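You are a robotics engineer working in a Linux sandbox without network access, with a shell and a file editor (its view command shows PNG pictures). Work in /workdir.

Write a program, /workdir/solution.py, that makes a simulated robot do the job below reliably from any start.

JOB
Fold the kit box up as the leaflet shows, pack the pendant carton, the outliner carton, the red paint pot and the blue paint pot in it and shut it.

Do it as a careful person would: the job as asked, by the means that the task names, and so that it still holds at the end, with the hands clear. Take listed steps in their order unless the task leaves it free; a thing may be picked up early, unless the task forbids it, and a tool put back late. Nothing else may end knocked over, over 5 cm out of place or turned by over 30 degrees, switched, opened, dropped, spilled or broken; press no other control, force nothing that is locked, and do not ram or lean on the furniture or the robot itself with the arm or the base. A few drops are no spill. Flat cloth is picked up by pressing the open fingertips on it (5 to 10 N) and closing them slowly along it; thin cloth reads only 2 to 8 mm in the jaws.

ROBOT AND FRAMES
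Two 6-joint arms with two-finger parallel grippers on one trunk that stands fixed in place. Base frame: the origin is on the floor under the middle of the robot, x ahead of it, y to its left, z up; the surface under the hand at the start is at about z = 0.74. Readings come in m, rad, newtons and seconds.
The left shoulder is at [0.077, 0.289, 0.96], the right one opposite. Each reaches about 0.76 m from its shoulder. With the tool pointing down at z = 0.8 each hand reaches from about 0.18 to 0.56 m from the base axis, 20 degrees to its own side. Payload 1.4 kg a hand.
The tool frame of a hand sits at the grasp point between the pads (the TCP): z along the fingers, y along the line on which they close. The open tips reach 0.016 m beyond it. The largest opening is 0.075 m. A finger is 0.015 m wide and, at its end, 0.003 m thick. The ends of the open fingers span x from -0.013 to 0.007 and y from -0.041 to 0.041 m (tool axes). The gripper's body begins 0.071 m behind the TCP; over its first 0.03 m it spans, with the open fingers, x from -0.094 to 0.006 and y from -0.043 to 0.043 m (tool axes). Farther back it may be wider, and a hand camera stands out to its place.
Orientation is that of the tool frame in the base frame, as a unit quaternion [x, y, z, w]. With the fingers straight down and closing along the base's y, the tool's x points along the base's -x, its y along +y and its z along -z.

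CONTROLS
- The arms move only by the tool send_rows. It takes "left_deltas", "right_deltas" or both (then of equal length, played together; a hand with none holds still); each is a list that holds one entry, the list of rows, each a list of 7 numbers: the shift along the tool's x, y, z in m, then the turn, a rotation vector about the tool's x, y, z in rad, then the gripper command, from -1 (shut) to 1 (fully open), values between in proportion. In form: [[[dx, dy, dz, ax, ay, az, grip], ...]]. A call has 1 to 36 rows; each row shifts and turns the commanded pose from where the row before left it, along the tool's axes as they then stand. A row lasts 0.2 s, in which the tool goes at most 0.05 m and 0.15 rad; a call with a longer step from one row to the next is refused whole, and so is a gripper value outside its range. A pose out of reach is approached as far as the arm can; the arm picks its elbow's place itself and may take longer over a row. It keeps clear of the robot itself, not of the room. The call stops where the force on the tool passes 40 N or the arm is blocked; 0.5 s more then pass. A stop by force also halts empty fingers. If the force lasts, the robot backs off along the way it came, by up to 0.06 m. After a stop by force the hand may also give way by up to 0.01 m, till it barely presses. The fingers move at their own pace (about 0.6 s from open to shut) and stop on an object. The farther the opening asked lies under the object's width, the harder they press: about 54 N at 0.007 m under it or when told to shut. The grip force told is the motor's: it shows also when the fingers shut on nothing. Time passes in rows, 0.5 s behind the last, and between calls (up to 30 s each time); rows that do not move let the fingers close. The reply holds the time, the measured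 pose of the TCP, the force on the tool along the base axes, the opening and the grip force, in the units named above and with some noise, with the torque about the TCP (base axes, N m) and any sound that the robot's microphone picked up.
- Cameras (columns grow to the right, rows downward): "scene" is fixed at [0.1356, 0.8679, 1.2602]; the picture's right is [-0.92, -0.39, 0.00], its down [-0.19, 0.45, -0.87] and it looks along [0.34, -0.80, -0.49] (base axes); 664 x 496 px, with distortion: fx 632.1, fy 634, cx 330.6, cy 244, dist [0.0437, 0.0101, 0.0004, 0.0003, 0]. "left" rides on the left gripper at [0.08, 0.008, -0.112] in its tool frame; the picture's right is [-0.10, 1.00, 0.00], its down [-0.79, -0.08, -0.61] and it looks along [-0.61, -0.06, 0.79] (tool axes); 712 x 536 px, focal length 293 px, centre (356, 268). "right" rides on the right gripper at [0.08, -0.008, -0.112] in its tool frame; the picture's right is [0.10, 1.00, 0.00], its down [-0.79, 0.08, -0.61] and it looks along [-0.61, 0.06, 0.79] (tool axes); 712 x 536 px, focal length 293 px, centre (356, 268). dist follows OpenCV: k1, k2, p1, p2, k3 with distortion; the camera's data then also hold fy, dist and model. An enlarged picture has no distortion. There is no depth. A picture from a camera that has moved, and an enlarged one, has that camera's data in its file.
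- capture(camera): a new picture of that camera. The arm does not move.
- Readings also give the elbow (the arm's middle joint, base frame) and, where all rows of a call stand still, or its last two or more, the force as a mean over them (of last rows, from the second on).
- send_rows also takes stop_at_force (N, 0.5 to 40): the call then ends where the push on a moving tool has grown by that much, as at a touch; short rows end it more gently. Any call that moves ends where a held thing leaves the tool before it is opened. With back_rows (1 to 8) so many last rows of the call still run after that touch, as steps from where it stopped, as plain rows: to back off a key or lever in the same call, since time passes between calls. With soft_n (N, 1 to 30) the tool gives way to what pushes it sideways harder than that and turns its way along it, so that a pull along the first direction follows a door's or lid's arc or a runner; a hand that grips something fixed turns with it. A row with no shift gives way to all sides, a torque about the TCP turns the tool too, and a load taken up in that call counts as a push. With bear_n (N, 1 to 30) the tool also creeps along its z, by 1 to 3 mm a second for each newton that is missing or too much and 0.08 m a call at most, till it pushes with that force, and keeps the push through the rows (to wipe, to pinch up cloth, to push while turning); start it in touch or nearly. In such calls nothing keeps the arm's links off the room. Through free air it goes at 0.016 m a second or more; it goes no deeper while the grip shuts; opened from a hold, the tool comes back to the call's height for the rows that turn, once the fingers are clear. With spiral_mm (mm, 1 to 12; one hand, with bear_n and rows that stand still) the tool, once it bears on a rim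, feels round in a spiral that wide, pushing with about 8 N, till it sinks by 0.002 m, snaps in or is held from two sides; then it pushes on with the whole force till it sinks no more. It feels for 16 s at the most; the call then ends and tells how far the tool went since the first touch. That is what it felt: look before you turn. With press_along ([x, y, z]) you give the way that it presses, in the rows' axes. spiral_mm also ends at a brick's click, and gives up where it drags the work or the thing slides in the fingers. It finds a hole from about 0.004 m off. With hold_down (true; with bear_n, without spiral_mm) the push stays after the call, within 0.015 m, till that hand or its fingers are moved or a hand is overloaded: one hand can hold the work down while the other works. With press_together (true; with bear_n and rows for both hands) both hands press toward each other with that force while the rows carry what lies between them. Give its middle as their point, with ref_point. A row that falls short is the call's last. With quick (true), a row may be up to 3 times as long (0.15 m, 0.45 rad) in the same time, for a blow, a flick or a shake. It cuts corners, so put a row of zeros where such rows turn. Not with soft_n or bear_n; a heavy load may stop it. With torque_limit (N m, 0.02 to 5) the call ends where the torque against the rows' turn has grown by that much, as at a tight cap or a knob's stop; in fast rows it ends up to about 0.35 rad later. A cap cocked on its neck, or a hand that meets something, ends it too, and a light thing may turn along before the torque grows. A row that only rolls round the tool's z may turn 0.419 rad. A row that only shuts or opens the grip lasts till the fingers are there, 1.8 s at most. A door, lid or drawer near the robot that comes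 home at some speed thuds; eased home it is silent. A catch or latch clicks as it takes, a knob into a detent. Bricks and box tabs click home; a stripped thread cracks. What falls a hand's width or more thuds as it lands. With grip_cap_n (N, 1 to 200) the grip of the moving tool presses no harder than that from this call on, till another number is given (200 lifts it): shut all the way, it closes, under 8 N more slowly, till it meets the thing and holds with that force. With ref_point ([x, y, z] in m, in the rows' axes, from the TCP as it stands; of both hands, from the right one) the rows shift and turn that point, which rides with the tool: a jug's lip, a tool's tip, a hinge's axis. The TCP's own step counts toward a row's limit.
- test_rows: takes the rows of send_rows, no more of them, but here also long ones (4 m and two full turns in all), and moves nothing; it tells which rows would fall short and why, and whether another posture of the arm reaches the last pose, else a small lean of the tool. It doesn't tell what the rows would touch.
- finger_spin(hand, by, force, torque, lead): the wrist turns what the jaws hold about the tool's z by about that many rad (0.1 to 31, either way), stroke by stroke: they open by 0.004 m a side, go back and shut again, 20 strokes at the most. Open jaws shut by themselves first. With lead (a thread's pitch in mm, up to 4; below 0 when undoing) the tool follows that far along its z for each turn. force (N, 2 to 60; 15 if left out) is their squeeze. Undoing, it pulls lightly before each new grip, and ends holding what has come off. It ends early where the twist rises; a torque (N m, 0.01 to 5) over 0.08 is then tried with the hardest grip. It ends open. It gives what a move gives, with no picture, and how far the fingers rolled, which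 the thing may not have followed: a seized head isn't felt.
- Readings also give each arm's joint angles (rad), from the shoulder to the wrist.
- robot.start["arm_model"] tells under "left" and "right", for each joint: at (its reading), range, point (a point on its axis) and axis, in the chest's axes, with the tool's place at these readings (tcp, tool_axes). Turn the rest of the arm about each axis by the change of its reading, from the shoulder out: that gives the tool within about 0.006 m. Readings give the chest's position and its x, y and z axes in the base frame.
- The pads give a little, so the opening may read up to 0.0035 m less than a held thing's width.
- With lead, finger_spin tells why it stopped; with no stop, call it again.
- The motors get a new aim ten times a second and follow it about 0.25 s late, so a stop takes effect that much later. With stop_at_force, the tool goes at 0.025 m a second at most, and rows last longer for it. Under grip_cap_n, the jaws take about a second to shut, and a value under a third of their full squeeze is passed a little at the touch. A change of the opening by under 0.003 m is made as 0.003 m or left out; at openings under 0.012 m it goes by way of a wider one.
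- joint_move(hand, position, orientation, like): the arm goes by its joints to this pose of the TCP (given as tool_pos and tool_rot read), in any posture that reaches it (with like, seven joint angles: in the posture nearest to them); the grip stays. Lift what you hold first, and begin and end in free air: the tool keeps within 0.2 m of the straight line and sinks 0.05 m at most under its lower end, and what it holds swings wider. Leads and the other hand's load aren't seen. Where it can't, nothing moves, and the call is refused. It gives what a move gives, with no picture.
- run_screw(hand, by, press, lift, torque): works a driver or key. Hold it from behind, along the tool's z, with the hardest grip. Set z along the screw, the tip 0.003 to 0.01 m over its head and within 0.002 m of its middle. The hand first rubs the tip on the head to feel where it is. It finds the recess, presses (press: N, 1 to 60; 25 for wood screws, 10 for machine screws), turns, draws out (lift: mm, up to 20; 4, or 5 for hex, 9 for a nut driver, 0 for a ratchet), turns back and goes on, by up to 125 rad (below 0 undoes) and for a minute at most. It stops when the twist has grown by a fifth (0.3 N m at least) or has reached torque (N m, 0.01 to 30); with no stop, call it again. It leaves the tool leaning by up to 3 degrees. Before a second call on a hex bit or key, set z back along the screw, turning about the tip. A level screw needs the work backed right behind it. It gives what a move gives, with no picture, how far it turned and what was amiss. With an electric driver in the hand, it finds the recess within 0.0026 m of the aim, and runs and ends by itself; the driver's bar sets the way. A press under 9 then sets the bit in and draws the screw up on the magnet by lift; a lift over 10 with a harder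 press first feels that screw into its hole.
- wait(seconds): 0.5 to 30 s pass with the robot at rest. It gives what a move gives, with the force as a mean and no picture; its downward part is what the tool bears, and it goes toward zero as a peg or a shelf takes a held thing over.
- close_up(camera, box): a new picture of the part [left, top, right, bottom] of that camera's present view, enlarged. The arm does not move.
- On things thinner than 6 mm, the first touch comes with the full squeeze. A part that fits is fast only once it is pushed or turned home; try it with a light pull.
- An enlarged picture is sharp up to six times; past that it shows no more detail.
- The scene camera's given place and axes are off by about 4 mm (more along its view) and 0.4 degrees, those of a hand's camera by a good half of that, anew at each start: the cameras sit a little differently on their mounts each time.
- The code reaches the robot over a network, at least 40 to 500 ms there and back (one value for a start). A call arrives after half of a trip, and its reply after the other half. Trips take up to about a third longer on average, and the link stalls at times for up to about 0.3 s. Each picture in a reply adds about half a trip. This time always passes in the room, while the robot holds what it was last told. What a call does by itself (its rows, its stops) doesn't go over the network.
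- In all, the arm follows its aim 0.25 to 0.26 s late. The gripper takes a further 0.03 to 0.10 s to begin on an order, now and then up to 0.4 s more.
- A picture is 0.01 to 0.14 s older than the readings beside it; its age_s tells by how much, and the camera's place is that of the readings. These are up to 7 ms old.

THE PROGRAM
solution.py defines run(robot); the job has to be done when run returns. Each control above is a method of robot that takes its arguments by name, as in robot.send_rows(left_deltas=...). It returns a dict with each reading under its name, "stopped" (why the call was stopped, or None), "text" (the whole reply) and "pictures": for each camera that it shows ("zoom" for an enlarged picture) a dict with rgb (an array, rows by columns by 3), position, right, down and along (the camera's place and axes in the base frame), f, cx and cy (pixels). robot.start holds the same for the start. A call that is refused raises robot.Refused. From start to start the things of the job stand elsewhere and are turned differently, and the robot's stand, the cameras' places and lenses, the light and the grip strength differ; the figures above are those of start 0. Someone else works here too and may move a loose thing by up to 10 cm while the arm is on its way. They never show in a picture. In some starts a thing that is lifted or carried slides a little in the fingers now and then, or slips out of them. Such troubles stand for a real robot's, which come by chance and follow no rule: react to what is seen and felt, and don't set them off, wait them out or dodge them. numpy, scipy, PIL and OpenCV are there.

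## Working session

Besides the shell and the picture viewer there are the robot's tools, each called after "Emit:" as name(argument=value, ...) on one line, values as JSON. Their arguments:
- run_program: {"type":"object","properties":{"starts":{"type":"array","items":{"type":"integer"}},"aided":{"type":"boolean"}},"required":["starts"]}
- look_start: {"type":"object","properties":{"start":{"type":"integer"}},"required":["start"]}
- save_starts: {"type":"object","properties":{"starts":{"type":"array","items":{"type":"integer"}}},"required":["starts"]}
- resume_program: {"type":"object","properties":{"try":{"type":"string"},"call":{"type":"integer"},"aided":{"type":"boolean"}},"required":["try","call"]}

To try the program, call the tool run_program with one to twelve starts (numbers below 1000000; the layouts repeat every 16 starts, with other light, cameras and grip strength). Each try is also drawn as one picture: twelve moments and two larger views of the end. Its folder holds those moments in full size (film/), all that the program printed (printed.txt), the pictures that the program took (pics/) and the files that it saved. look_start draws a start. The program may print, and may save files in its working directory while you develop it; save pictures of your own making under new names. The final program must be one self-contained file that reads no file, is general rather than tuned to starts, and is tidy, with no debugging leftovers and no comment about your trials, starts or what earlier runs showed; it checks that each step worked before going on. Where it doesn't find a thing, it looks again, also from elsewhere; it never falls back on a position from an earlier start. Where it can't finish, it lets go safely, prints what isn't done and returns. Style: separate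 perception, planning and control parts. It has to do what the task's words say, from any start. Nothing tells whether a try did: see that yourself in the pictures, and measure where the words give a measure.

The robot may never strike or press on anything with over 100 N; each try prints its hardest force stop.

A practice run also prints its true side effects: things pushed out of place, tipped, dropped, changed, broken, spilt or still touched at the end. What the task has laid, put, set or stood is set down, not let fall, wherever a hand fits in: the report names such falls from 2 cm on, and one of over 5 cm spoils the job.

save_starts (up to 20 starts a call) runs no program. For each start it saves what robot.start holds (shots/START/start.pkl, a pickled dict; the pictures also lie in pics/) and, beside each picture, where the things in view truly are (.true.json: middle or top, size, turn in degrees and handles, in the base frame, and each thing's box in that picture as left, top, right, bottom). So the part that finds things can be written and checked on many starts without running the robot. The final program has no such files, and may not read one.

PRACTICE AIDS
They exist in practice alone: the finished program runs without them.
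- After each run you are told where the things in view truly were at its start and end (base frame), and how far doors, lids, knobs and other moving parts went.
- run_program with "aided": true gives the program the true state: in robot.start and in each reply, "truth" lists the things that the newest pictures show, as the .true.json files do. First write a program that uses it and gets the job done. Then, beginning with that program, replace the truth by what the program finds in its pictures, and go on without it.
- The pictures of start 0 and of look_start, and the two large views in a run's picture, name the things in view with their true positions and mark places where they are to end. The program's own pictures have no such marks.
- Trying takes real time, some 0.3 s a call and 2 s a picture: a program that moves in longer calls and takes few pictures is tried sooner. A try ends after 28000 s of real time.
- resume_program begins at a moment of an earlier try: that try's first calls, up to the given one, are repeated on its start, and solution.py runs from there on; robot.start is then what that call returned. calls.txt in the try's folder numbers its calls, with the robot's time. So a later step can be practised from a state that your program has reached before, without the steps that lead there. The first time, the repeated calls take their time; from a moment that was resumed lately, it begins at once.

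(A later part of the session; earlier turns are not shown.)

```bash
cd /workdir; cat src/d_planning.py
```

```text
# ======================================================================================
# Planning
# ======================================================================================

@dataclass
class Goal:
    """Where a point of the tool is to go. What is None stays as it is."""
    p: np.ndarray = None
    R: np.ndarray = None
    tip: np.ndarray = None
    grip: float = None
    force: np.ndarray = field(default_factory=lambda: np.zeros(3))
    speed: float = 25.0  # mm a row
    dwell: float = 0.0  # seconds; a crease that is held for a while springs back less


@dataclass
class Room:
    """What is known of the things around the robot."""
    box: Box = None
    items: dict = field(default_factory=dict)
    table: Table = None
    leaflet: Leaflet = None
    floor: float = TABLE

    def scenery_distance(self, points):
        nearest = np.full(points.shape[:-1], 999.0)
        if self.table is not None:
            nearest = self.table.wall_distance(points)
        return nearest if self.leaflet is None else np.minimum(nearest, self.leaflet.distance(points) - 8)

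    def clearance(self, middles, radii, ignore=(), others=None, working=True):
        """Least gap between spheres and the room. While working, the fingers' ends may touch table and box."""
        gap = middles[..., 2] - self.floor
        if self.box is not None:
            gap = np.minimum(gap, self.box.distance(middles, ignore))
        if working:
            gap[..., :FINGER_ENDS] = 999.0
        gap = np.minimum(gap, np.maximum(middles[..., 0] - BEAM_FRONT, middles[..., 2] - BEAM_TOP) + 10)
        gap = np.minimum(gap, self.scenery_distance(middles))
        for name, item in self.items.items():
            if name not in ignore:
                gap = np.minimum(gap, item.distance(middles))
        if others is not None:
            gap = np.minimum(gap, sphere_distance(middles, others))
        return (gap - radii).min(-1)

    def footing(self, box):
        """How far the box is from standing badly: too near the wall or the leaflet, or too far over the edge."""
        base = np.array([box.at(x, y, 0) for x, y in PANELS["base"].outline])
        return min(self.scenery_distance(box.cloud()).min() - 20, self.table.support(base).min() + 15)

    def supported(self, places):
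        """Those places (x, y) of the box that can be pressed on."""
        points = np.array([self.box.at(x, y, CARD) for x, y in places])
        return points[self.table.support(points) > 8]


def sphere_distance(points, spheres):
    flat = points.reshape(-1, 3).astype(np.float32) - 500
    middles = spheres[:, :3].astype(np.float32) - 500
    nearest = np.empty(len(flat))
    for i in range(0, len(flat), 4000):
        part = flat[i:i + 4000]
        squared = (part ** 2).sum(1)[:, None] + (middles ** 2).sum(1) - 2 * part @ middles.T
        nearest[i:i + 4000] = (np.sqrt(np.maximum(squared, 0)) - spheres[:, 3]).min(1)
    return nearest.reshape(points.shape[:-1])


def ease(arm, room, p, R, tip, opening, force=None, room_for=12.0, **around):
    """How freely an arm takes poses: 1 with room to spare, below 0 where it cannot."""
    q = arm.true_joints(p - apply(R, tip), R)
    margin = arm.margin(q)
    reached = margin > 0
    score = np.minimum(margin / 0.2, 1.0)
    if reached.any():
        middles, radii = arm.spheres(q[reached], opening)
        gap = room.clearance(middles, radii, **around)
        if force is not None:
            pressing = q[reached] + arm.torques(q[reached], force, np.broadcast_to(tip, q.shape[:-1] + (3,))[reached]) / STIFFNESS
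            middles = arm.spheres(pressing, opening)[0]
            beam = np.maximum(middles[..., 0] - BEAM_FRONT, middles[..., 2] - BEAM_TOP) - radii
            gap = np.minimum(gap, np.minimum(beam.min(-1) + 10, arm.margin(pressing) * 100))
            bent = pressing - q[reached]  # the robot stops when a joint is too far behind
            gap = np.minimum(gap, (0.42 - np.hypot(bent[:, 1:4].sum(1), bent[:, 4])) * 120)
        score[reached] = np.minimum(score[reached], gap / room_for)
    return score


def plan_route(arm, room, start, end, opening, margin=30.0, **around):
    """Joint angles through which the arm gets from start to end in free air."""
    def gaps(a, b, count):
        q = a[..., None, :] + (b - a)[..., None, :] * np.linspace(0, 1, count)[:, None]
        return room.clearance(*arm.spheres(q, opening), working=False, **around)

    ends = gaps(start, end, 2)
    wanted = np.minimum(margin, np.minimum(ends[0] - 2 + np.arange(24) * 4.0, ends[1] - 2 + np.arange(24)[::-1] * 4.0))
    if (gaps(start, end, 24) >= wanted).all():
        return [end]
    random = np.random.default_rng(0)
    vias = start + (end - start) * random.uniform(0, 1, (150, 1))
    vias += random.normal(0, 1, (150, 6)) * vec(0.3, 0.3, 0.3, 0.3, 0.3, 0.4) * random.uniform(0.3, 1.5, (150, 1))
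    vias = vias[arm.margin(vias) > 0.1]
    along = np.concatenate([gaps(start + 0 * vias, vias, 12), gaps(vias, end + 0 * vias, 12)], 1)
    length = np.linalg.norm(vias - start, axis=1) + np.linalg.norm(vias - end, axis=1)
    shortfall = np.maximum(wanted - along, 0).max(1)
    return [vias[np.argmin(shortfall + 3 * length)], end]


def plan_view(arms, room, tracker, target, wanted, opening, others, avoided=()):
    """The hand and the joint angles from which a picture of the target tells most about the wanted parts
    of the tracker's state. Cameras are kept away from the avoided places."""
    turns, options = downward_turns(30, (-24, 0, 24))[0], []
    for hand, arm in arms.items():
        eyes = target - 280 * turns @ arm.lens_turn @ unit(vec(0, -0.4, 1))
        p = eyes - turns @ arm.lens
        free = free_pixels(Camera(arm.lens, arm.lens_turn, arm.focal, arm.centre), hand_hulls(opening))
        easy = ease(arm, room, p, turns, 0 * X, opening, working=False, others=others[hand], room_for=30.0)
        for eye, q in zip(eyes[easy > 0.7], arm.true_joints(p, turns)[easy > 0.7]):
            cost = 20 * sum(np.linalg.norm(eye - place) < 100 for place in avoided)
            options.append((cost + tracker.foresee(hand, q, free, wanted), hand, q))
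    if not options:
        raise Trouble("no hand can get a view of the box")
    return min(options, key=lambda option: option[0])[1:]


# --- Folding a panel that lies on the table, with one hand -----------------------------

@dataclass
class Fold:
    """How a panel is taken. An inset is the way from its crease to the finger that stands on its parent."""
    name: str
    depth: float  # from its crease to its edge
    places: tuple  # along the crease
    first_inset: float
    far_inset: float  # once the panel is half up
    last: float = 0.0  # angle to which it is pushed in the end
    spare: float = 0.0  # by which the jaws shut farther for that
    SLACK = 8.0  # between the free finger and the edge

    def span(self, angle, inset):
        return inset + self.depth * cosd(angle)

    def inset(self, angle):
        return min(self.first_inset if angle < 8 else self.far_inset, MAX_OPENING - self.SLACK - self.span(angle, 0))

    def foot(self, box, place, inset):
        pivot, _, out, _ = box.crease(self.name)
        return pivot + CARD / 2 * Z + place * box.R[:, :2] @ np.abs(PANELS[self.name].axis) - inset * unit(out * (1, 1, 0))


@dataclass
class Lever:
    """One finger stands on the parent panel; the other takes the panel's edge, and the hand rolls."""
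    hand: str
    fold: Fold
    place: float
    foot: np.ndarray  # where that finger stands
    axis: np.ndarray
    out: np.ndarray
    side: int  # the finger that stands
    lean: float  # along the crease
    press: float = 23.0  # holds the blank on the table
    most: float = 0.0  # largest roll
    score: float = -np.inf

    def turn(self, roll):
        y = -self.side * self.out
        upright = np.stack([np.cross(y, -Z), y, -Z], 1)
        return turn(self.axis, roll) @ turn(self.out, self.lean) @ upright

    def tip(self, opening):
        return fingertip(self.side, opening, -6.0 * np.sign(round(self.turn(0)[2, 0], 2)))


ROLLS = {42: 0.0, 36: 0.1, 30: 0.3, 25: 0.6}  # and their costs


def plan_lever(arms, room, fold, others):
    """The best way to lever a panel up."""
    angle = room.box.angles[fold.name]
    axis, out = (unit(each * (1, 1, 0)) for each in room.box.crease(fold.name)[1:3])
    feet = {place: fold.foot(room.box, place, (fold.inset(angle) + fold.far_inset) / 2) for place in fold.places}
    span = MAX_OPENING if angle < 8 else 0  # a flat panel is taken from the table
    feet = {place: foot for place, foot in feet.items() if room.table.support(np.array([foot, foot + span * out])).min() > 12}
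    best = Lever("", fold, 0, None, axis, out, 0, 0)
    for hand, arm in arms.items() if feet else ():
        levers = [Lever(hand, fold, place, feet[place], axis, out, side, lean)
                  for place, side, lean in itertools.product(feet, (1, -1), (-30, -20, -10, 0, 10, 20, 30))]

        def score(roll, opening, height=0.0):
            return ease(arm, room, np.array([lever.foot + height * Z for lever in levers]),
                        np.array([lever.turn(roll) for lever in levers]),
                        np.array([lever.tip(opening) for lever in levers]), opening,
                        None if height else -Lever.press * Z, ignore=family(fold.name), others=others[hand])

        flat = np.minimum(score(-4, MAX_OPENING), score(-4, MAX_OPENING, 45))
        for roll, cost in ROLLS.items():
            total = np.minimum(flat, np.minimum(score(roll, 62), score(roll, 20)))
            total = np.where(total > 0.3, total + 0.3 - cost - 0.004 * np.abs([lever.lean for lever in levers]), total - 9)
            if total.max() > best.score:
                best = replace(levers[total.argmax()], most=roll, score=total.max())
    return best


# --- Folding with two hands: one holds the blank down, the other pushes ------------------

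HOLD = 26.0
STANDOFF = 45.0


@dataclass
class Push:
    hand: str
    path: list  # goals; their forces are the expected ones
    holder: Goal
    score: float


def rate_paths(arm, room, paths, **around):
    """For paths of equal length, the ease of the hardest pose of each."""
    score = np.ones(len(paths))
    for goals in zip(*paths):
        alive = np.flatnonzero(score > 0)
        if len(alive):
            p, R, tip = (np.array([getattr(goals[i], key) for i in alive]) for key in ("p", "R", "tip"))
            score[alive] = np.minimum(score[alive], ease(arm, room, p, R, tip, goals[0].grip, **around))
    return score


def swept_spheres(arm, path):
    return np.concatenate([np.column_stack(arm.spheres(arm.true_joints(goal.p - goal.R @ goal.tip, goal.R), goal.grip))
                           for goal in path])


def downward_turns(yaw_step=30, leans=(-35, -18, 0, 18, 35)):
    """Orientations of a tool that points down, and how far each leans."""
    grid = [(yaw, x, y) for yaw in range(-150, 151, yaw_step) for x in leans for y in leans if np.hypot(x, y) < 40]
    return np.array([tool_turn(*each) for each in grid]), np.array([np.hypot(x, y) for _, x, y in grid])


def lowest_tip(R):
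    """The corner of the shut fingers that meets a level surface."""
    return TIP - 6.0 * np.clip(R[..., 2, :1] / 0.05, -1, 1) * X


def plan_hold(arm, room, places, turns_and_leans=None, force=HOLD):
    """The ways in which a hand can press on one of the places. Gives a function that chooses among them."""
    turns, leans = turns_and_leans or downward_turns()
    feet, R = np.repeat(places, len(turns), 0), np.tile(turns, (len(places), 1, 1))
    costs = 0.004 * np.tile(leans, len(places)) + 0.02 * np.repeat(np.arange(len(places)), len(turns))
    scores = np.minimum(ease(arm, room, feet, R, lowest_tip(R), 0, -force * Z),
                        ease(arm, room, feet + STANDOFF * Z, R, lowest_tip(R), 0))
    order = np.argsort(costs - scores)[:min(250, (scores > 0.2).sum())]
    q = arm.true_joints(feet - apply(R, lowest_tip(R)), R)[order]
    commanded = q + arm.torques(q, -force * Z, TIP) / STIFFNESS  # the robot keeps these poses apart, too
    middles, radii = arm.spheres(np.stack([q, commanded], 1), 0)

    def best(other_spheres, limit):
        if not len(order):
            return Goal(), -np.inf
        gap = ((sphere_distance(middles, other_spheres) - radii).min(-1) + (0, 14)).min(-1)
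        total = np.minimum(np.minimum(scores[order], limit), (gap - 5) / 25) - costs[order]
        i = order[total.argmax()]
        return Goal(feet[i], R[i], lowest_tip(R[i])), total.max()

    return best


def plan_push(arms, room, paths, costs, places, ignore):
    """Chooses the pushing hand, one of the paths, and where and how the other hand holds."""
    best = Push("", [], Goal(), -np.inf)
    for hand, other in (HANDS, HANDS[::-1]):
        pushing = rate_paths(arms[hand], room, paths, ignore=ignore)
        if pushing.max() < 0.2:
            continue
        hold = plan_hold(arms[other], room, places)
        for i in np.argsort(costs - pushing)[:8]:
            if pushing[i] > 0:
                holder, score = hold(swept_spheres(arms[hand], paths[i]), pushing[i])
                if score - costs[i] > best.score:
                    best = Push(hand, paths[i], holder, score - costs[i])
    return best


def overhang(turns, direction, height):
    """How far the shut fingers, at a height over their tips, are ahead of them in a level direction."""
    def ahead(up):
        half, back = np.interp(up, (0, 25, 48, 72), (3, 6, 14, 23)), -7 - up * 0.93
        return (way @ np.array([(x, y, TIP[2] - up) for x in (6, back) for y in (half, -half)]).T).max(1)

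    way = transposed(turns) @ direction
    return ahead(height) - ahead(0)


@dataclass
class Stroke:
    """A goal for the shut fingertips, with what their shafts should keep to."""
    goal: Goal
    facing: np.ndarray = None  # level direction in which the card stands
    edge: float = 0.0  # height of the card's edge over the tips
    allowed: float = 0.0  # overhang that does no harm
    weight: float = 0.01  # cost of each mm more


def cheapest_chain(costs, steps):
    """One column of costs for each row, such that the costs and the steps between them are least."""
    total, links = costs[0], []
    for row in costs[1:]:
        options = total[:, None] + steps
        links.append(options.argmin(0))
        total = options.min(0) + row
    chain = [total.argmin()]
    for link in links[::-1]:
        chain.append(link[chain[-1]])
    return chain[::-1]


def plan_strokes(arms, room, strokes, places, ignore):
    """Chooses the pushing hand, its orientation at each stroke, and where and how the other hand holds."""
    turns, leans = downward_turns(15, (-30, -20, -10, 0, 10, 20, 30))
    quaternions = Rotation.from_matrix(turns).as_quat()
    apart = np.degrees(2 * np.arccos(np.clip(np.abs(quaternions @ quaternions.T), 0, 1)))
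    yaw = np.repeat(np.arange(-150, 151, 15), len(turns) // 21)
    steps = np.where((apart < 35) & (np.abs(yaw - yaw[:, None]) < 50), 0.004 * apart + 0.03 * (apart > 1), np.inf)
< truncated lines 326-402 >
...rm, room, paths, **around) - costs
    return Push(arm.name, paths[scores.argmax()], None, scores.max())


def on_inner_wall(wall, slope, reach, above=0.0):
    """y and z of a point of the inner wall, with the front wall and the inner wall at these slopes."""
    return (-81.5 - 59.8 * cosd(wall) - reach * cosd(slope) - above * sind(slope),
            CARD / 2 + 59.8 * sind(wall) + reach * sind(slope) - above * cosd(slope))


FRONT_PARTS = family("front") + ["front ear+", "front ear-"]


def plan_raise(arms, room):
    """The jaws take the inner wall and lift the front wall by it."""
    first = room.box.angles["top"] + room.box.angles["inner"]

    def row(wall, slope, reach, opening, force=0.0, dwell=0.0):
        return (*on_inner_wall(wall, slope, reach), slope - 90, opening, 0, force * sind(wall), force * cosd(wall), dwell)

    edge, height = on_inner_wall(0, min(first, 60), 50)
    low = max(height - 24, 6)
    way = [(edge - 22, z, -30, 62, -1, 0, 0, 0) for z in (70, low)] + [(edge + 2, low, -30, 48, -1, 0, 0, 0)]
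    way += [row(0, 60, 22, 24, 0.1), row(0, 60, 22, 0, 0.1), row(2, 90, 22, 0, 0.1, 7)]
    way += [row(wall, 90 + wall * 0.25, 22, 0, 3) for wall in (15, 30, 45, 60)]
    way += [row(72, 108, 22, 0, 2.5, 7), row(44, 95, 22, 0), row(44, 95, 22, 44), row(44, 95, 80, 44)]
    return plan_across(arms, room, way, [(x, y) for y in (25, 42, 55) for x in (0, -30, 30)], FRONT_PARTS)


def plan_roll(arms, room):
    """One finger pushes the front wall upright and rolls the inner wall over; then the jaws pinch both."""
    wall, knee = room.box.angles["front"], room.box.angles["top"] + room.box.angles["inner"]

    def row(wall, knee, opening, force, above=3.0):
        slope = wall + knee
        return (*on_inner_wall(wall, slope, 36, above), np.interp(slope, (190, 250), (-20, -2)), opening, 1,
                force * np.interp(slope, (100, 180, 240), (1, 0, -0.3)), force * np.interp(slope, (100, 160), (0, -1)), 0)

    y, z, *rest = start = row(wall, knee, 55, 0, 18)
    way = [(y, z + 45, *rest), start, row(wall + 12, knee + 2, 55, 1), row(70, knee + 2, 55, 1.5),
           row(85, knee + 2, 55, 2), row(91, knee + 8, 55, 2.5), row(91, 75, 55, 2.5), row(91, 92, 55, 3.5),
           row(91, 112, 52, 4), row(90, 135, 46, 4), row(88, 155, 38, 4)]
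    way += [(-78, 15, -2, 24, 0, 0, 0, 0), (-78, 15, -2, 0, 0, 0, 0, 0)]
    return plan_across(arms, room, way, [(x, y) for y in (65, 108, 160) for x in (0, -35, 35)], FRONT_PARTS, -46, (-22,))


ROLLED = {"front": 90, "top": 65, "inner": 115, "side+": 89, "side-": 89, "front ear+": 90, "front ear-": 90}
LATCHED = ROLLED | {"top": 80, "inner": 100}


@dataclass
class Latching:
    """One hand rolls the inner wall over and pinches it; the other presses on the wall's top till the tabs click."""
    roll: Push
    press: Goal
    score: float


def plan_latch(arms, room):
    roll = plan_roll(arms, room)
    if roll.score < 0:
        return Latching(roll, Goal(), roll.score)
    box = room.box.folded(ROLLED)
    ridge = box.at(np.sign(box.R[0, 0]) * 56, -74.5, 59.5)
    choose = plan_hold(arms[HANDS[roll.hand == "left"]], replace(room, box=box), ridge[None],
                       downward_turns(10, (-10, -5, 0, 5, 10)), 32)
    press, score = choose(swept_spheres(arms[roll.hand], roll.path[-1:]), roll.score)
    return Latching(roll, replace(press, tip=TIP), score)


LID_PARTS = family("back")


def on_lid(wall, lid, reach, depth=0.0):
    """y and z of a point that rides with the lid: reach from its crease, depth toward its inner side."""
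    slope = wall + lid
    return (81.5 + 53 * cosd(wall) + reach * cosd(slope) - depth * sind(slope),
            CARD / 2 + 53 * sind(wall) + reach * sind(slope) + depth * cosd(slope))


def plan_lift_lid(arms, room):
    """The jaws take the flap and lift the lid and the back wall by it."""
    flap = room.box.angles["flap"]

    def row(wall, lid, reach, opening, force=0.0, dwell=0.0):
        lean = np.clip(90 - wall - lid - flap, -20, 32)
        bent = 90 - lean - wall - lid if force else flap
        return (*on_lid(wall, lid, 155 + reach * cosd(bent), reach * sind(bent)), lean, opening, 0,
                -force * sind(wall), force * cosd(wall), dwell)

    way = [row(0, 0, 90, 44), row(0, 0, 23, 44), row(0, 0, 23, 0), row(0, 3, 23, 0, 0.5)]
    way += [row(wall, 7, 23, 0, 1) for wall in (12, 26, 40, 54)] + [row(68, 7, 23, 0, 1, 10)]
    way += [row(54, 4, 23, 0, 0.3), row(40, 0, 23, 0), row(40, 0, 23, 44), row(40, 0, 65, 44)]
    return plan_across(arms, room, way, [(x, y) for y in (-10, 10, -30) for x in (0, -25, 25)], LID_PARTS)


AJAR = 64.0  # the lid's angle at which the wings are in the tray and the flap is still over it


@dataclass
class Shutting:
    """The rear hand pushes the lid over while the fore hand stops the box. Then the rear hand stops the box
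    with one finger and lowers the lid with the other, while the fore hand tucks the flap in."""
    stop: Push
    over: Push
    tuck: Push
    lower: Push
    press: Push

    @property
    def score(self):
        return min(part.score for part in (self.stop, self.over, self.tuck, self.lower, self.press))


def plan_shut(arms, room):
    box = room.box
    rear, fore = (arms[name] for name in (HANDS if box.R[1, 1] > 0 else HANDS[::-1]))
    wall, lid, flap = (box.angles[name] for name in ("back", "lid", "flap"))

    def push(wall, lid, reach, force, off=0.0, stopping=0.0):
        slope = wall + lid
        depth, lean = np.interp(slope, (110, 155), (-4.5, -2)), np.interp(slope, (50, 100, 155, 180), (38, 32, 35, 22))
        return (*on_lid(wall, lid, reach, depth - off), lean, np.interp(slope, (40, 70), (45, 67)), -1,
                -force * sind(slope) - stopping, force * cosd(slope), 0)

    y, z, _, *rest = start = push(wall, lid, 132, 0, 28)
    way = [(y + 28, z + 25, 30, *rest), start, push(wall + 6, lid + 3, 132, 1)]
    way += [push(angle, max(lid, 6), reach, 1) for angle, reach in ((60, 128), (73, 105), (86, 78)) if angle > wall + 10]
    way += [push(91, angle, 58, 3) for angle in (15, 28, 40, 49, 57, AJAR) if angle > lid]
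    lowering = [push(90, angle, 58, 3.5, 0, stopping) for angle, stopping in zip((AJAR, 67, 71, 75, 79, 85), (2, 3, 3, 3, 3, 2))]
    whole = plan_alone(rear, room, way + lowering, 20, ignore=LID_PARTS + ["back ear+", "back ear-"])

    def tuck(lid, flap, force, off=0.0):
        reach = 153.5 + 29 * cosd(flap) + (3 + off) * sind(flap)
        slope = 90 + lid + flap
        return (*on_lid(90, lid, reach, 29 * sind(flap) - (3 + off) * cosd(flap)), -35, 0, 0,
                -force * sind(slope), force * cosd(slope), 0)

    ajar = replace(room, box=box.folded({"back": 90, "lid": AJAR}))
    touched = LID_PARTS + FRONT_PARTS
    tucking = [(-135, 60, -35, 0, 0, 0, 0, 0), (-135, 115, -35, 0, 0, 0, 0, 0), tuck(AJAR, flap, 0, 14), tuck(AJAR, flap + 5, 0.5),
               tuck(AJAR, 97, 1.5), tuck(AJAR, 116, 3)]
    tucking += [tuck(angle, 182 - angle, 3) for angle in (67, 71, 74, 77)] + [(-100, 95, -35, 0, 0, 0, 0, 0)]
    stop = [(y, z, -35, 0, 0, 0, 0, 0) for y, z in ((-120, 75), (-100, 40), (-86, 40))]
    press = [(-60, 105, -15, 0, 0, 0, 0, 0), (-55, 66, -15, 0, 0, 0, -2, 0), (-55, 55, -15, 0, 0, 0, -7, 18), (-60, 110, -15, 0, 0, 0, 0, 0)]
    front = plan_alone(fore, ajar, stop + tucking + press, ignore=touched)
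    split = len(stop), len(stop) + len(tucking)
    return Shutting(replace(front, path=front.path[:split[0]]), replace(whole, path=whole.path[:len(way)]),
                    replace(front, path=front.path[split[0]:split[1]]), replace(whole, path=whole.path[len(way):]),
                    replace(front, path=front.path[split[1]:]))


# --- Moving the box ----------------------------------------------------------------------

def stations(room, x, y, yaw):
    """Places for the box around a preferred one, the nearest first. They are mirrored if its lid is on the right."""
    offsets = block_points((0, -15, 15, -30, 30, 45, 60), (0, -25, 25, -50, 50, 80), (0, -12, 12, -24, 24, 36, 48))
    for dx, dy, turned in offsets[np.argsort(np.linalg.norm(offsets / (15, 25, 12), axis=1), kind="stable")]:
        place = (x + dx, y + dy, yaw + turned) if abs(room.box.yaw) < 115 else (x + dx, -y - dy, 180 - yaw - turned)
        if room.footing(room.box.moved(*place)) >= 0:
            yield room.box.moved(*place)


def plan_slide(arms, room, target):
    """The best way to pinch a raised side and slide the box straight to the target."""
    box, plans = room.box, [Push("", [], None, -np.inf)]
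    for name, sign in (("side+", 1), ("side-", -1)):
        slope, paths, costs = np.clip(box.angles[name], 62, 90), [], []
        if box.angles[name] < 50:
            continue
        for place, flip, aside in itertools.product((0, 45, -45), (90, -90), (-25, -12, 0, 12, 25)):
            R = turn(Y, sign * (90 - slope)) @ turn(X, aside) @ tool_turn(flip)

            def goal(share, reach, opening):
                at = box.toward(target, share)
                return Goal(at.at(sign * (76.5 + reach * cosd(slope)), place, 2.5 + reach * sind(slope)), at.R @ R, TIP,
                            opening, speed=12)

            paths.append([goal(0, 90, 44), goal(0, 30, 44), goal(0, 30, 0), goal(0, 30, 0)]
                         + [goal(share, 30, 0) for share in np.linspace(0, 1, 7)[1:]] + [goal(1, 30, 44), goal(1, 90, 44)])
            costs.append(0.004 * abs(aside))
        for hand, arm in arms.items():
            scores = np.minimum(rate_paths(arm, room, [path[:3] for path in paths], ignore=[name]),
                                rate_paths(arm, replace(room, box=None, items={}), paths)) - costs
            plans.append(Push(hand, paths[scores.argmax()], None, scores.max()))
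    return max(plans, key=lambda plan: plan.score)


def swept(box, target):
    return [box.toward(target, share) for share in np.linspace(0, 1, int(box.apart(target) / 15) + 2)]


def plan_stage(arms, room, target):
    """The place nearest to the target that the box can be slid to in one go, and how."""
    box = room.box
    stages = [box.toward(target, *shares) for shares in itertools.product((1, 0.6, 0.3, 0), repeat=2) if any(shares)]
    for stage in sorted(stages, key=target.apart):
        if min(map(room.footing, swept(box, stage))) >= min(room.footing(box) - 2, -8) and abs(wrapped(stage.yaw - box.yaw)) < 50:
            plan = plan_slide(arms, room, stage)
            if plan.score > 0.3:
                return stage, plan
    raise Trouble("the box cannot be slid to where the hands can work on it")


# --- Moving the items --------------------------------------------------------------------

PADS = TIP + vec(-4, 0, -10)  # where the fingers take an item
HOVER = 50.0


@dataclass
class Transfer:
    hand: str = ""
    item: Item = None
    target: Item = None
    grasp: np.ndarray = None  # the tool's orientation in the item's frame
    height: float = 0.0  # of the pads over the item's bottom
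    width: float = 0.0
    score: float = -np.inf

    def goal(self, item, above=0.0, play=None):
        return Goal(item.at(0, 0, self.height + above), turn(Z, item.yaw) @ self.grasp, PADS,
                    None if play is None else min(self.width + play, MAX_OPENING), speed=10)


def plan_transfer(arms, room, item, targets, costs):
    """How to take an item to one of the targets, each of which has a cost."""
    yaws = range(0, 360, 30 if not item.label else 90 if item.size[0] == item.size[1] else 180)
    ways = block_points(yaws, (0, 12, 24, 36, -12, -24), (0, 8, -8))
    grasps = turn(Z, ways[:, 0]) @ DOWN @ turn(X, ways[:, 2]) @ turn(Y, -ways[:, 1])
    corners = np.array([fingertip(side, item.size[1], edge) - PADS for side in (1, -1) for edge in (6, -7)])
    heights = 4 - (grasps[:, 2] @ corners.T).min(1)
    awkward = 0.005 * np.abs(ways[:, 1] - 5) + 0.04 * np.abs(ways[:, 2])
    room, best = replace(room, floor=TABLE - 10), Transfer()

    def rate(arm, place, play, chosen):
        p, R = place.origin + heights[chosen, None] * Z, turn(Z, place.yaw) @ grasps[chosen]
        opening = min(item.size[1] + play, MAX_OPENING)
        return np.minimum(*(ease(arm, room, p + above * Z, R, PADS, opening, working=False, ignore=[item.name], room_for=9.0)
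                            for above in (0, HOVER + 25)))

    for hand, arm in arms.items():
        taking = rate(arm, item, 16, slice(None))
        chosen = np.argsort(awkward - taking)[:min(40, (taking > 0.1).sum())]
        for target, cost in zip(targets, costs) if len(chosen) else ():
            if 1 - cost > best.score:
                scores = np.minimum(taking[chosen], rate(arm, target, 8, chosen)) - awkward[chosen] - cost
                if scores.max() > best.score:
                    i = chosen[scores.argmax()]
                    best = Transfer(hand, item, target, grasps[i], heights[i], item.size[1], scores.max())
    return best


def turned_copies(item, origin, yaw):
    """The item at a place, turned in all ways that look alike."""
    step = 30 if not item.label else 90 if item.size[0] == item.size[1] else 180
    return [replace(item, origin=origin, yaw=yaw + each) for each in range(0, 360, step)]


def level_distance(points, cloud):
    return sphere_distance(points * (1, 1, 0), np.column_stack([cloud[:, :2], np.zeros((len(cloud), 2))]))


def plan_clearing(arms, room, item, boxes):
    """How to set an item aside, clear of the box at all of some places."""
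    spots = block_points(np.arange(230, 600, 20), np.arange(-500, 560, 20), (TABLE,))
    gaps = [(room.table.support(spots) - 35) * 2, room.scenery_distance(spots) - 60,
            level_distance(spots, np.vstack([box.cloud()[::3] for box in boxes])) - item.size[0] / 2 - 30]
    gaps += [other.distance(spots) - item.size[0] / 2 - 12 for other in room.items.values() if other.name != item.name]
    gap = np.min(gaps, 0)
    reach = np.linalg.norm(np.abs(spots[:, :2]) - (380, 300), axis=1)
    costs = (np.linalg.norm(spots - item.origin, axis=1) + 2 * reach - 8 * np.minimum(gap, 30) + 240) / 2000
    order = [i for i in np.argsort(costs) if gap[i] > 0]
    for batch in (order[:8], order[8:80:6], order[80::20]):
        options = [(replace(item, origin=spots[i], yaw=item.yaw + turned), costs[i] - costs[order[0]] + abs(turned) / 1000)
                   for i in batch for turned in (0, 45, -45, 90, -90)]
        plan = plan_transfer(arms, room, item, *zip(*options)) if options else Transfer()
        if plan.score > 0:
            break
    return plan


SLOTS = {"pendant carton": (-30, 36, 0), "outliner carton": (42, 18, 90), "red paint pot": (-42, -30, 0), "blue paint pot": (3, -30, 0)}


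def plan_packing(arms, room, item):
    x, y, yaw = SLOTS[item.name]
    targets = turned_copies(item, room.box.at(x, y, CARD), room.box.yaw + yaw)
    return plan_transfer(arms, room, item, targets, [0.0] * len(targets))
```

```bash
cd /workdir; cat src/f_job.py dev/aid.py dev/x1.py
```

```text
# ======================================================================================
# The job
# ======================================================================================

FOLDING_PLACE, ROLLING_PLACE, SHUTTING_PLACE = (372, 40, 0), (385, 110, 0), (372, 15, 0)


@dataclass
class Step:
    """A fold: how it is planned and done, and how far it has come."""
    what: str
    place: tuple  # where the box lies best for it
    plan: callable  # of the room
    do: callable  # of the plan; gives the angles that creases should have afterward
    creases: tuple  # those that may have changed
    wanted: float  # angle of the first of them that needs no further attempt
    least: float  # angle with which the job can still go on
    good: float = 0.45  # score of a plan that is good enough


class Job:
    def __init__(self, robot):
        self.rig = Rig(robot)
        self.room, self.arms = self.rig.room, self.rig.arms

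    def take_stock(self):
        rig, room, views = self.rig, self.room, []
        for _ in range(2):
            views += rig.survey()
            if rig.find_box(views):
                room.table = find_table(views)
                room.leaflet = room.table and find_leaflet(views, room.table)
            if room.leaflet and all([rig.find_item(views, item.name) for item in ITEMS]):
                break
        else:
            raise Trouble("blank, table, leaflet and items were not all found")
        for hand in list(rig.hands.values())[::-1]:
            rig.calibrate(hand)

    # --- Making room

    def move_item(self, name, plan_of, done):
        """Carries an item as planned till it is where it should be."""
        for _ in range(5):
            if done(self.room.items[name]):
                return
            plan = plan_of(self.room.items[name])
            if plan.score < -0.2:
                raise Trouble(f"no hand can move the {name}")
            try:
                Carrying(self.rig, plan).run()
            except Trouble as trouble:
                print("Trying again:", trouble)
                self.rig.withdraw()
                self.search(name)
        if not done(self.room.items[name]):
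            raise Trouble(f"the {name} could not be put where it belongs")

    def search(self, name):
        rig = self.rig
        self.room.items.pop(name, None)
        views = rig.survey()
        if not rig.find_item(views, name):
            views.append(rig.best_view(self.room.box.at(0, 0, 0), Tracker.PLACE))
            if not rig.find_item(views, name):
                raise Trouble(f"the {name} is nowhere to be seen")

    def in_the_way(self, item, boxes, gap):
        return min(item.distance(box.cloud() * (1, 1, 0) + (TABLE + 10) * Z).min() for box in boxes) < gap

    def set_aside(self, item, boxes, gap):
        later = [next(stations(self.room, *place), self.room.box) for place in (FOLDING_PLACE, ROLLING_PLACE, SHUTTING_PLACE)]
        self.move_item(item.name, lambda item: plan_clearing(self.arms, self.room, item, boxes + later),
                       lambda item: not self.in_the_way(item, boxes, gap))

    def move_box(self, target):
        for _ in range(6):
            if self.room.box.apart(target) < 14:
                return
            stage, _ = plan_stage(self.arms, replace(self.room, items={}), target)
            way = swept(self.room.box, stage)
            for item in list(self.room.items.values()):
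                if item.origin[2] == TABLE and self.in_the_way(item, way[2:], 14):
                    self.set_aside(item, way, 14)
            stage, plan = plan_stage(self.arms, self.room, target)
            slide_box(self.rig, plan)
            self.rig.inspect(stage, [name for name in ("side+", "side-") if stage.angles[name] > 50])

    def arrange(self, step):
        """A plan for a step, after the box and the items were moved if they had to be."""
        room = self.room
        bare = replace(room, items={name: item for name, item in room.items.items() if item.origin[2] > TABLE})
        best, target = step.plan(bare).score, None
        if best < step.good and max(room.box.angles["side+"], room.box.angles["side-"]) > 50:
            for station in itertools.islice(stations(room, *step.place), 40):
                score = step.plan(replace(bare, box=station)).score
                if score > best + 0.05:
                    best, target = score, station
                if best >= step.good + 0.05:
                    break
        if target is not None:
            self.move_box(target)
        plan = step.plan(room)
        for gap in (30, 60, 90):
            for item in list(room.items.values()):
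                if (item.origin[2] == TABLE and plan.score < step.good and self.in_the_way(item, [room.box], gap)
                        and step.plan(replace(room, items={})).score > plan.score + 0.1):
                    self.set_aside(item, [room.box], gap)
                    plan = step.plan(room)
        if plan.score < 0:
            raise Trouble("the hands cannot get at the box")
        return plan

    # --- Folding

    def carry_out(self, step):
        for _ in range(5):
            if self.room.box.angles[step.creases[0]] >= step.wanted:
                return
            try:
                expected = step.do(self.arrange(step))
            except Trouble as trouble:
                print("Trying again:", trouble)
                self.rig.withdraw()
                expected = {}
            self.rig.inspect(self.room.box.folded(expected), step.creases)
        if self.room.box.angles[step.creases[0]] < step.least:
            raise Trouble(f"{step.what} did not work")

    def levering(self, fold, place, wanted=None):
        """The steps that lift a panel off the table and, if an angle is wanted, push it far past square."""
        rig, name = self.rig, fold.name

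        def plan_of(room):
            return plan_lever(self.arms, room, fold, rig.parked_spheres())

        steps = [Step(f"lifting the {name}", place, plan_of, lambda plan: {name: Levering(rig, plan).lift(37)}, (name,), 35, 30, 0.7)]
        if wanted:
            steps.append(Step(f"folding the {name}", place, plan_of, lambda plan: {name: Levering(rig, plan).push_over()},
                              (name,), wanted, wanted - 12, 0.7))
        return steps

    def pushing(self, what, place, plan_of, expected, wanted, least, *moved_along):
        def push(plan):
            Pushing(self.rig, plan).run()
            return expected

        return Step(what, place, lambda room: plan_of(self.arms, room), push, (*expected, *moved_along), wanted, least)

    def folding_steps(self):
        sides = [self.levering(Fold(name, 53, (0, -25, 25, -50, 50), 14, 27, 135, 5), FOLDING_PLACE, 73) for name in ("side+", "side-")]
        steps = sum(sorted(sides, key=lambda steps: -steps[0].plan(replace(self.room, items={})).score), [])
        steps += self.levering(Fold("inner", 49.7, (0, -12, 12), 4, 18), FOLDING_PLACE)
        for name in ("back ear+", "back ear-", "front ear+", "front ear-"):
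            steps.append(self.pushing(f"folding the {name}", FOLDING_PLACE, partial(plan_ear, name=name), {name: 90}, 82, 70, "side" + name[-1]))
        steps.append(self.pushing("raising the front wall", ROLLING_PLACE, plan_raise, {"front": 44, "inner": 52}, 33, 25))
        steps.append(Step("latching the front wall", ROLLING_PLACE, lambda room: plan_latch(self.arms, room),
                          lambda plan: LATCHED if latch_front(self.rig, plan) else {}, ("top", "front", "inner", "side+", "side-"), 74, 74))
        for name in ("wing+", "wing-"):
            steps += self.levering(Fold(name, 45, (230, 215, 245), 20, 34, 156, 7), SHUTTING_PLACE, 86)
        steps += self.levering(Fold("flap", 43, (0, -15, 15), 20, 30, 113, 0), SHUTTING_PLACE, 60)
        steps.append(self.pushing("raising the lid", SHUTTING_PLACE, plan_lift_lid, {"back": 40, "lid": 0}, 30, 25, "flap"))
        return steps

    def shutting_step(self):
        def shut(plan):
            shut_lid(self.rig, plan)
            return dict.fromkeys(LID_PARTS, 90)

        return Step("shutting the lid", SHUTTING_PLACE, lambda room: plan_shut(self.arms, room), shut, ("lid", "back"), 85, 83)

    # --- Packing

    def pack(self, name):
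        def inside(item):
            return np.abs(self.room.box.local(item.corners())[:, :2]).max() < 66

        def plan_of(item):
            plan = plan_packing(self.arms, self.room, item)
            return plan if plan.score > 0 else plan_clearing(self.arms, self.room, item, [self.room.box])

        self.move_item(name, plan_of, inside)

    def tasks(self):
        """What is to be done, in order: pairs of words and an action."""
        tasks = [(step.what, partial(self.carry_out, step)) for step in self.folding_steps()]
        tasks.append(("placing the box", partial(self.arrange, self.shutting_step())))
        tasks += [(f"packing the {item.name}", partial(self.pack, item.name)) for item in ITEMS]
        return tasks + [("shutting the lid", partial(self.carry_out, self.shutting_step()))]


def run(robot):
    job, left = Job(robot), ["everything"]
    try:
        job.take_stock()
        tasks = job.tasks()
        for number, (_, action) in enumerate(tasks):
            left = [what for what, _ in tasks[number:]]
            action()
        print("The box is folded, packed and shut.")
    except Trouble as trouble:
        print(f"Stopped: {trouble}. Not done: {', '.join(left)}.")
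    try:
        job.rig.withdraw()
        for hand in job.rig.hands.values():
            job.rig.park(hand)
    except Trouble as trouble:
        print(f"The hands could not be parked: {trouble}.")


# ---- development harness ----
import pickle,time,traceback
np.set_printoptions(precision=1,suppress=True,linewidth=200)
NAMES={'right side':'side+','left side':'side-','right front ear':'front ear+','left front ear':'front ear-','right back ear':'back ear+','left back ear':'back ear-','front wall':'front','wall top':'top','inner wall':'inner','back wall':'back','lid':'lid','right lid wing':'wing+','left lid wing':'wing-','lid flap':'flap'}
SHORT=lambda n:''.join(w[0] for w in n.rstrip('+-').split())+n[-1] if n[-1] in '+-' else n
_print=print
def print(*a,**k):
    if SIM: return _print(*a,**k)
    with open('log.txt','a') as f: _print(*a,file=f)
KEEP=True;VERB=set();WATCH=[];UNTIL=None;SIM=False;NOW=['']
I=lambda v:np.round(v).astype(int)
class Spy:
    "counts calls, keeps truth, pictures and the state for resuming"
    def __init__(s,robot,start=None):
        s.r=robot;s.start=start or robot.start;s.Refused=getattr(robot,'Refused',RuntimeError);s.n=0;s.time=0;s.things={};s.ang={};s.shots=[];s.marks={};s.rig=None;s.eat(robot.start);s.log=[];s.k=0
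    def eat(s,r):
        s.fresh={}
        for t in r.get('truth',[]):
            s.things[t['name']]=t
            if 'now' in t: s.fresh[NAMES[t['name'][8:]]]=t['now']
        s.ang.update(s.fresh)
    def __getattr__(s,k):
        def f(**kw):
            r=getattr(s.r,k)(**kw);s.n+=1;s.time=r.get('time_s',0) or s.time
            if r.get('heard'): print('SOUND',s.n,r['heard'])
            if r.get('stopped'): print('STOP',s.n,r['stopped'][:90])
            if k in('capture','close_up'):
                s.eat(r);pic=dict(list(r['pictures'].values())[0]);pic['rgb']=cv2.imencode('.png',pic['rgb'])[1] if KEEP and k=='capture' and pic['rgb'] is not None else None
                s.shots.append(dict(n=s.n,cam=kw['camera'],pic=pic,truth=r.get('truth'),ang=dict(s.ang),fresh=dict(s.fresh),q={h:x.q for h,x in s.rig.hands.items()},ws={h:x.opening for h,x in s.rig.hands.items()},step=NOW[0]))
            return r
        return f
    def box(s):
        t=s.things['kit box'];return Box(turn(Z,t['yaw']),vec(t['centre'][0]*1e3,t['centre'][1]*1e3,740),{**dict.fromkeys(PANELS,0.),**s.ang})
    def mark(s,name):
        g=s.rig;s.marks[name]=dict(n=s.n,task=name,order=s.order,ang=dict(s.ang),things=dict(s.things),room=pickle.dumps(plain(g.room)),tracker=(g.tracker.state,g.tracker.covariance),clicks=g.link.clicks,readings={k:v for k,v in g.link.readings.items() if k[:4] in('left','righ')},hands={h:{k:v for k,v in vars(x).items() if k not in('link','arm')} for h,x in g.hands.items()})
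    def save(s): pickle.dump(dict(shots=s.shots,marks=s.marks,log=s.log,start={**s.start,'pictures':{c:{k:v for k,v in p.items() if k!='rgb'} for c,p in s.start['pictures'].items()}}),open('data.pkl','wb'))
def plain(o):
    if hasattr(o,'__dataclass_fields__'): return ('@',type(o).__name__,{k:plain(v) for k,v in vars(o).items()})
    if isinstance(o,dict): return {k:plain(v) for k,v in o.items()}
    return o
def unplain(o):
    if isinstance(o,tuple) and len(o)==3 and isinstance(o[0],str) and o[0]=='@': return globals()[o[1]](**{k:unplain(v) for k,v in o[2].items()})
    if isinstance(o,dict): return {k:unplain(v) for k,v in o.items()}
    return o
def restore(job,S):
    rig=job.rig;SPY.n=S['n'];SPY.ang=S['ang'];SPY.things=S['things'];vars(rig.room).update(vars(unplain(pickle.loads(S['room']))));rig.tracker.adopt(*S['tracker']);rig.link.clicks=S['clicks']
    for h,d in S['hands'].items(): vars(rig.hands[h]).update(d)
def run(robot):
    global SPY
    S=globals().get('STATE');SPY=Spy(robot,S and S['start']);job=Job(SPY);SPY.rig=job.rig;t0=time.time()
    try:
        if S: restore(job,S);job.rig.link.readings.update(S['readings']);job.rig.link.readings.update(robot.start)
        else: job.take_stock();print('table',I(job.room.table.origin[:2]),job.room.table.yaw,*[n[:3]+str(I(i.origin[:2])) for n,i in job.room.items.items()])
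        tasks=job.tasks();SPY.order=[w for w,_ in tasks]
        if S: tasks.sort(key=lambda t:S['order'].index(t[0]) if t[0] in S['order'] else SPY.order.index(t[0]));tasks=tasks[[w for w,_ in tasks].index(S['task']):];SPY.order=S['order']
        for what,action in tasks:
            SPY.mark(what);NOW[0]=what;print(f'== {what} (call {SPY.n}, t {SPY.time:.0f}, real {time.time()-t0:.0f})')
            if UNTIL and UNTIL in what: break
            action()
        else: print('DONE')
    except Trouble as e: print('TROUBLE',e)
    except Exception: print(traceback.format_exc())
    try:
        job.rig.withdraw()
        for h in job.rig.hands.values(): job.rig.park(h)
    except Exception as e: print('parking',e)
    print('end call',SPY.n,'t %.0f'%SPY.time)
    if not SIM: SPY.save()
def zoom(P,half=130):
    cam=SPY.start['pictures']['scene'];d=np.array(P)/1e3-cam['position'];z=d@np.array(cam['along'])
    u=cam['f']*(d@np.array(cam['right']))/z+cam['cx'];v=cam['f']*(d@np.array(cam['down']))/z+cam['cy'];r=half/1e3*cam['f']/z
    u=np.clip(u,r,664-r);v=np.clip(v,r*.75,496-r*.75)
    SPY.close_up(camera='scene',box=[float(x) for x in(u-r,v-r*.747,u+r,v+r*.747)])
def hook(owner,name,before=None,after=None):
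    g=globals();orig=g[name] if owner is None else getattr(owner,name)
    def f(*a,**k):
        if before: before(*a,**k)
        r=orig(*a,**k)
        if after: after(r,*a,**k)
        return r
    g.__setitem__(name,f) if owner is None else setattr(owner,name,f)
def desc(R):
    z=-R[:,2];L=exp_rot(np.cross(Z,z)/max(np.linalg.norm(np.cross(Z,z)),1e-9)*np.arccos(np.clip(z[2],-1,1)));Y0=L.T@R@DOWN.T
    return '(%.0f %.0f,%.0f)'%(np.degrees(np.arctan2(Y0[1,0],Y0[0,0])),*np.degrees(np.arcsin(z[:2])))
verb=lambda:any(v in NOW[0] for v in VERB)
def angles(B,names): return ' '.join(f"{SHORT(n)}={B.angles[n]:.0f}"+(f"/{SPY.fresh[n]:.0f}" if n in SPY.fresh else f"/({SPY.ang[n]:.0f})" if n in SPY.ang else '') for n in names)
SHARES=[]
def _see0(T,view,loose=(),radius=24): SPY.shots[-1].setdefault('see',[]).append(dict(before=(T.state,T.covariance),loose=loose,radius=radius)) if SPY.shots else 0
def _see1(r,T,view,*a,**k): SHARES.append('-' if r is None else '%.0f'%(r*100))
hook(Tracker,'see',_see0,_see1)
def _insp(r,rig,box,creases=()):
    B=rig.room.box;e=B.origin[:2]-SPY.box().origin[:2] if 'kit box' in SPY.things and SPY.fresh else ''
    print('  box',I(B.origin[:2]),I(B.yaw),I(e) if len(e) else '',angles(B,[n for n in CREASES if n in creases or abs(B.angles[n]-SPY.fresh.get(n,B.angles[n]))>3]),'|',*SHARES[-14:]);SHARES.clear()
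hook(Rig,'inspect',None,_insp)
hook(Rig,'sight',None,lambda r,*a,**k:SHARES.append(SHARES.pop()+'[%.0f]'%np.linalg.norm(r)) if SHARES else 0)
def _lev(lv,*a): l=lv.lever;print('  lever',l.hand,I(lv.rig.room.box.local(l.foot)[:2]),l.side,l.lean,l.most,'%.2f'%l.score)
hook(Levering,'arrive',_lev)
TR=[]
def _land(lv,roll,inset): n=lv.lever.fold.name;TR[:]=['    %s i%.0f:'%(angles(lv.rig.room.box,[n]).split('=')[1],inset)]
hook(Levering,'land',_land)
hook(Levering,'press',None,lambda r,lv,*a,**k:TR.append('%.0f/%.0f/%.0f'%(lv.hand.opening,lv.hand.squeeze,np.linalg.norm(lv.hand.link.readings[lv.hand.name+'_contact_force']))))
hook(Levering,'leave',lambda *a:print(*TR))
hook(Rig,'withdraw',lambda *a:print('    withdraw',*TR))
def true_tool(rig,h,names=()):
    "tool pose in the box frame, from a picture"
    T=rig.tracker;keep=T.state,T.covariance;v=rig.view(h);B=T.box().folded({n:SPY.fresh[n] for n in names if n in SPY.fresh});T.expect(B,5,2)
    T.reset(T.ERRORS[h.name][Arm.LOCAL],GIVE*-h.arm.torques(h.q,h.force,h.tip),.02);st,_,met=T.fit(v,T.state,(24,16,10,6,4,3));p,R=h.arm.true_pose(v.q,st[T.ERRORS[h.name]]);B=T.box(st);T.adopt(*keep)
    return B.local(p),B.R.T@R,B,met.mean() if len(met) else 0
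def _press(r,lv,roll,*a,**k):
    if not verb(): return
    h=lv.hand;l=lv.lever;names=[n for n in CREASES if n in NOW[0]];p,R,B,m=true_tool(lv.rig,h,names);w=h.opening;out=lv.rig.room.box.R.T@l.out
    a,b=p+R@l.tip(w),p+R@(l.tip(w)*(1,-1,1));f=lv.rig.room.box.local(l.fold.foot(lv.rig.room.box,l.place,0));Rr=h.arm.true_pose(h.q-GIVE*h.arm.torques(h.q,h.force,h.tip))[1]
    print(f'    r{roll:.0f} read {np.degrees(np.arcsin(-l.side*Rr[2,1])):.1f} true {np.degrees(np.arcsin(-l.side*R[2,1])):.1f} w{w:.1f} f{h.squeeze:.1f} anchor out {(a-f)@out:.1f} z {a[2]:.1f} free out {(b-f)@out:.1f} z {b[2]:.1f} slid {(B.origin-lv.rig.room.box.origin)@l.out:.0f} F',I(h.link.readings[h.name+'_contact_force']),'%.0f%%'%(100*m),*['%.0f'%SPY.fresh.get(n,-99) for n in names])
hook(Levering,'press',None,_press)
def _push(pu,*a): p=pu.plan;print('  push',p.hand,'%.2f'%p.score,desc(p.path[1].R),desc(p.path[len(p.path)//2].R),*(['hold',I(pu.box.local(p.holder.p)[:2]),desc(p.holder.R)] if p.holder else []))
hook(Pushing,'hold_down',_push);hook(Pushing,'stop_with',_push)
def _step(r,pu,goal):
    if not verb(): return
    h=pu.hand;B=pu.box;zoom(h.where()-10*Z,120);W=WATCH or [n for n in CREASES if SPY.fresh.get(n,0)>3]
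    print('   ',I(B.local(goal.p)),'e',I(B.local(h.where())-B.local(goal.p+pu.shift)),'F',I(h.pushing()@B.R),'sl',I((pu.slid()@B.R)[:2]),I(B.local(SPY.box().origin)[:2]),' '.join(f"{SHORT(n)}={SPY.fresh[n]:.0f}" for n in W if n in SPY.fresh))
hook(Pushing,'step',None,_step)
hook(None,'slide_box',lambda rig,p:print('  slide',p.hand,'%.2f'%p.score,I(rig.room.box.local(p.path[1].p)),'by',I(p.path[-2].p-p.path[1].p)[:2]))
def _car(c): p=c.plan;print('  carry',p.item.name[:4],p.hand,'%.2f'%p.score,I(p.item.origin[:2]),desc(p.goal(p.item).R),'->',I(p.target.origin),desc(p.goal(p.target).R))
hook(Carrying,'run',_car)
def _item(r,view,item,*a):
    t=SPY.things.get(item.name);print('    seen',r and (I(r.origin-item.origin)[:2],I(r.yaw-item.yaw)),'w%.1f'%view.opening,*(['true',I(np.array(t['centre'])*1e3-item.origin-item.size[2]/2*Z),t['tilt']] if t else []))
hook(None,'measure_item',None,_item)

VARIANTS=[dict(BITE=12,INWARD=.08,press=23),dict(BITE=10,INWARD=.08,press=20),dict(BITE=14,INWARD=.15,press=25)]
def probe(lv,tag):
    h=lv.hand;l=lv.lever;n=l.fold.name;p,R,B,m=true_tool(lv.rig,h,[n]);w=h.opening;B0=lv.rig.room.box;out=B0.R.T@l.out
    a,b=p+R@l.tip(w),p+R@(l.tip(w)*(1,-1,1));f=B0.local(l.fold.foot(B0,l.place,0));F=-np.array(h.link.readings[h.name+'_contact_force'])
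    TR.append(f'[{tag} r{np.degrees(np.arcsin(-l.side*R[2,1])):.1f} w{w:.0f} S{h.squeeze:.0f} a{(a-f)@out:.0f} z{a[2]:.0f},{b[2]:.0f} sl{(B.at(*f)-B0.at(*f))@l.out:.0f} F{F@l.out:.0f},{F@l.axis:.0f},{F[2]:.0f} ={SPY.fresh.get(n,-99):.0f}]')
def tasks(job):
    rig=job.rig;seed=int(abs(job.room.box.origin[0])*7);Levering.DWELL=.5
    def go():
      for k,fold in enumerate([Fold('side+',53,(0,-25,25,-50,50),14,27),Fold('side-',53,(0,-25,25,-50,50),14,27),Fold('inner',49.7,(0,-12,12),4,18),Fold('wing-',45,(230,215,245),20,34),Fold('wing+',45,(230,215,245),20,34),Fold('flap',43,(0,-15,15),20,30)]):
        for j in range(2):
            pl=plan_lever(job.arms,job.room,fold,rig.parked_spheres())
            if pl.score<.5 or job.room.box.angles[fold.name]>4: break
            v=(seed+k+j)%len(VARIANTS);V=VARIANTS[v];lv=Levering(rig,replace(pl,press=V['press']));vars(lv).update({k:x for k,x in V.items() if k!='press'});print('V%d'%v,fold.name,end='')
            try: lv.arrive();a=lv.one_pass()
            except Trouble as e: print('   T',str(e)[:60]);rig.withdraw()
            rig.inspect(job.room.box,[fold.name])
    return [('trial',go)]
Job.tasks=tasks
hook(Levering,'land',None,lambda r,lv,*a:(TR.pop(),probe(lv,'L')))
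hook(Levering,'bite',None,lambda r,lv,*a:probe(lv,'B'))
hook(Levering,'press',None,lambda r,lv,roll,*a,**k:(TR.pop(),probe(lv,'R') if roll>10 else 0) if roll>-4.4 else 0)
hook(Levering,'skim',None,lambda r,lv,*a:probe(lv,'K%.1f'%r))
```

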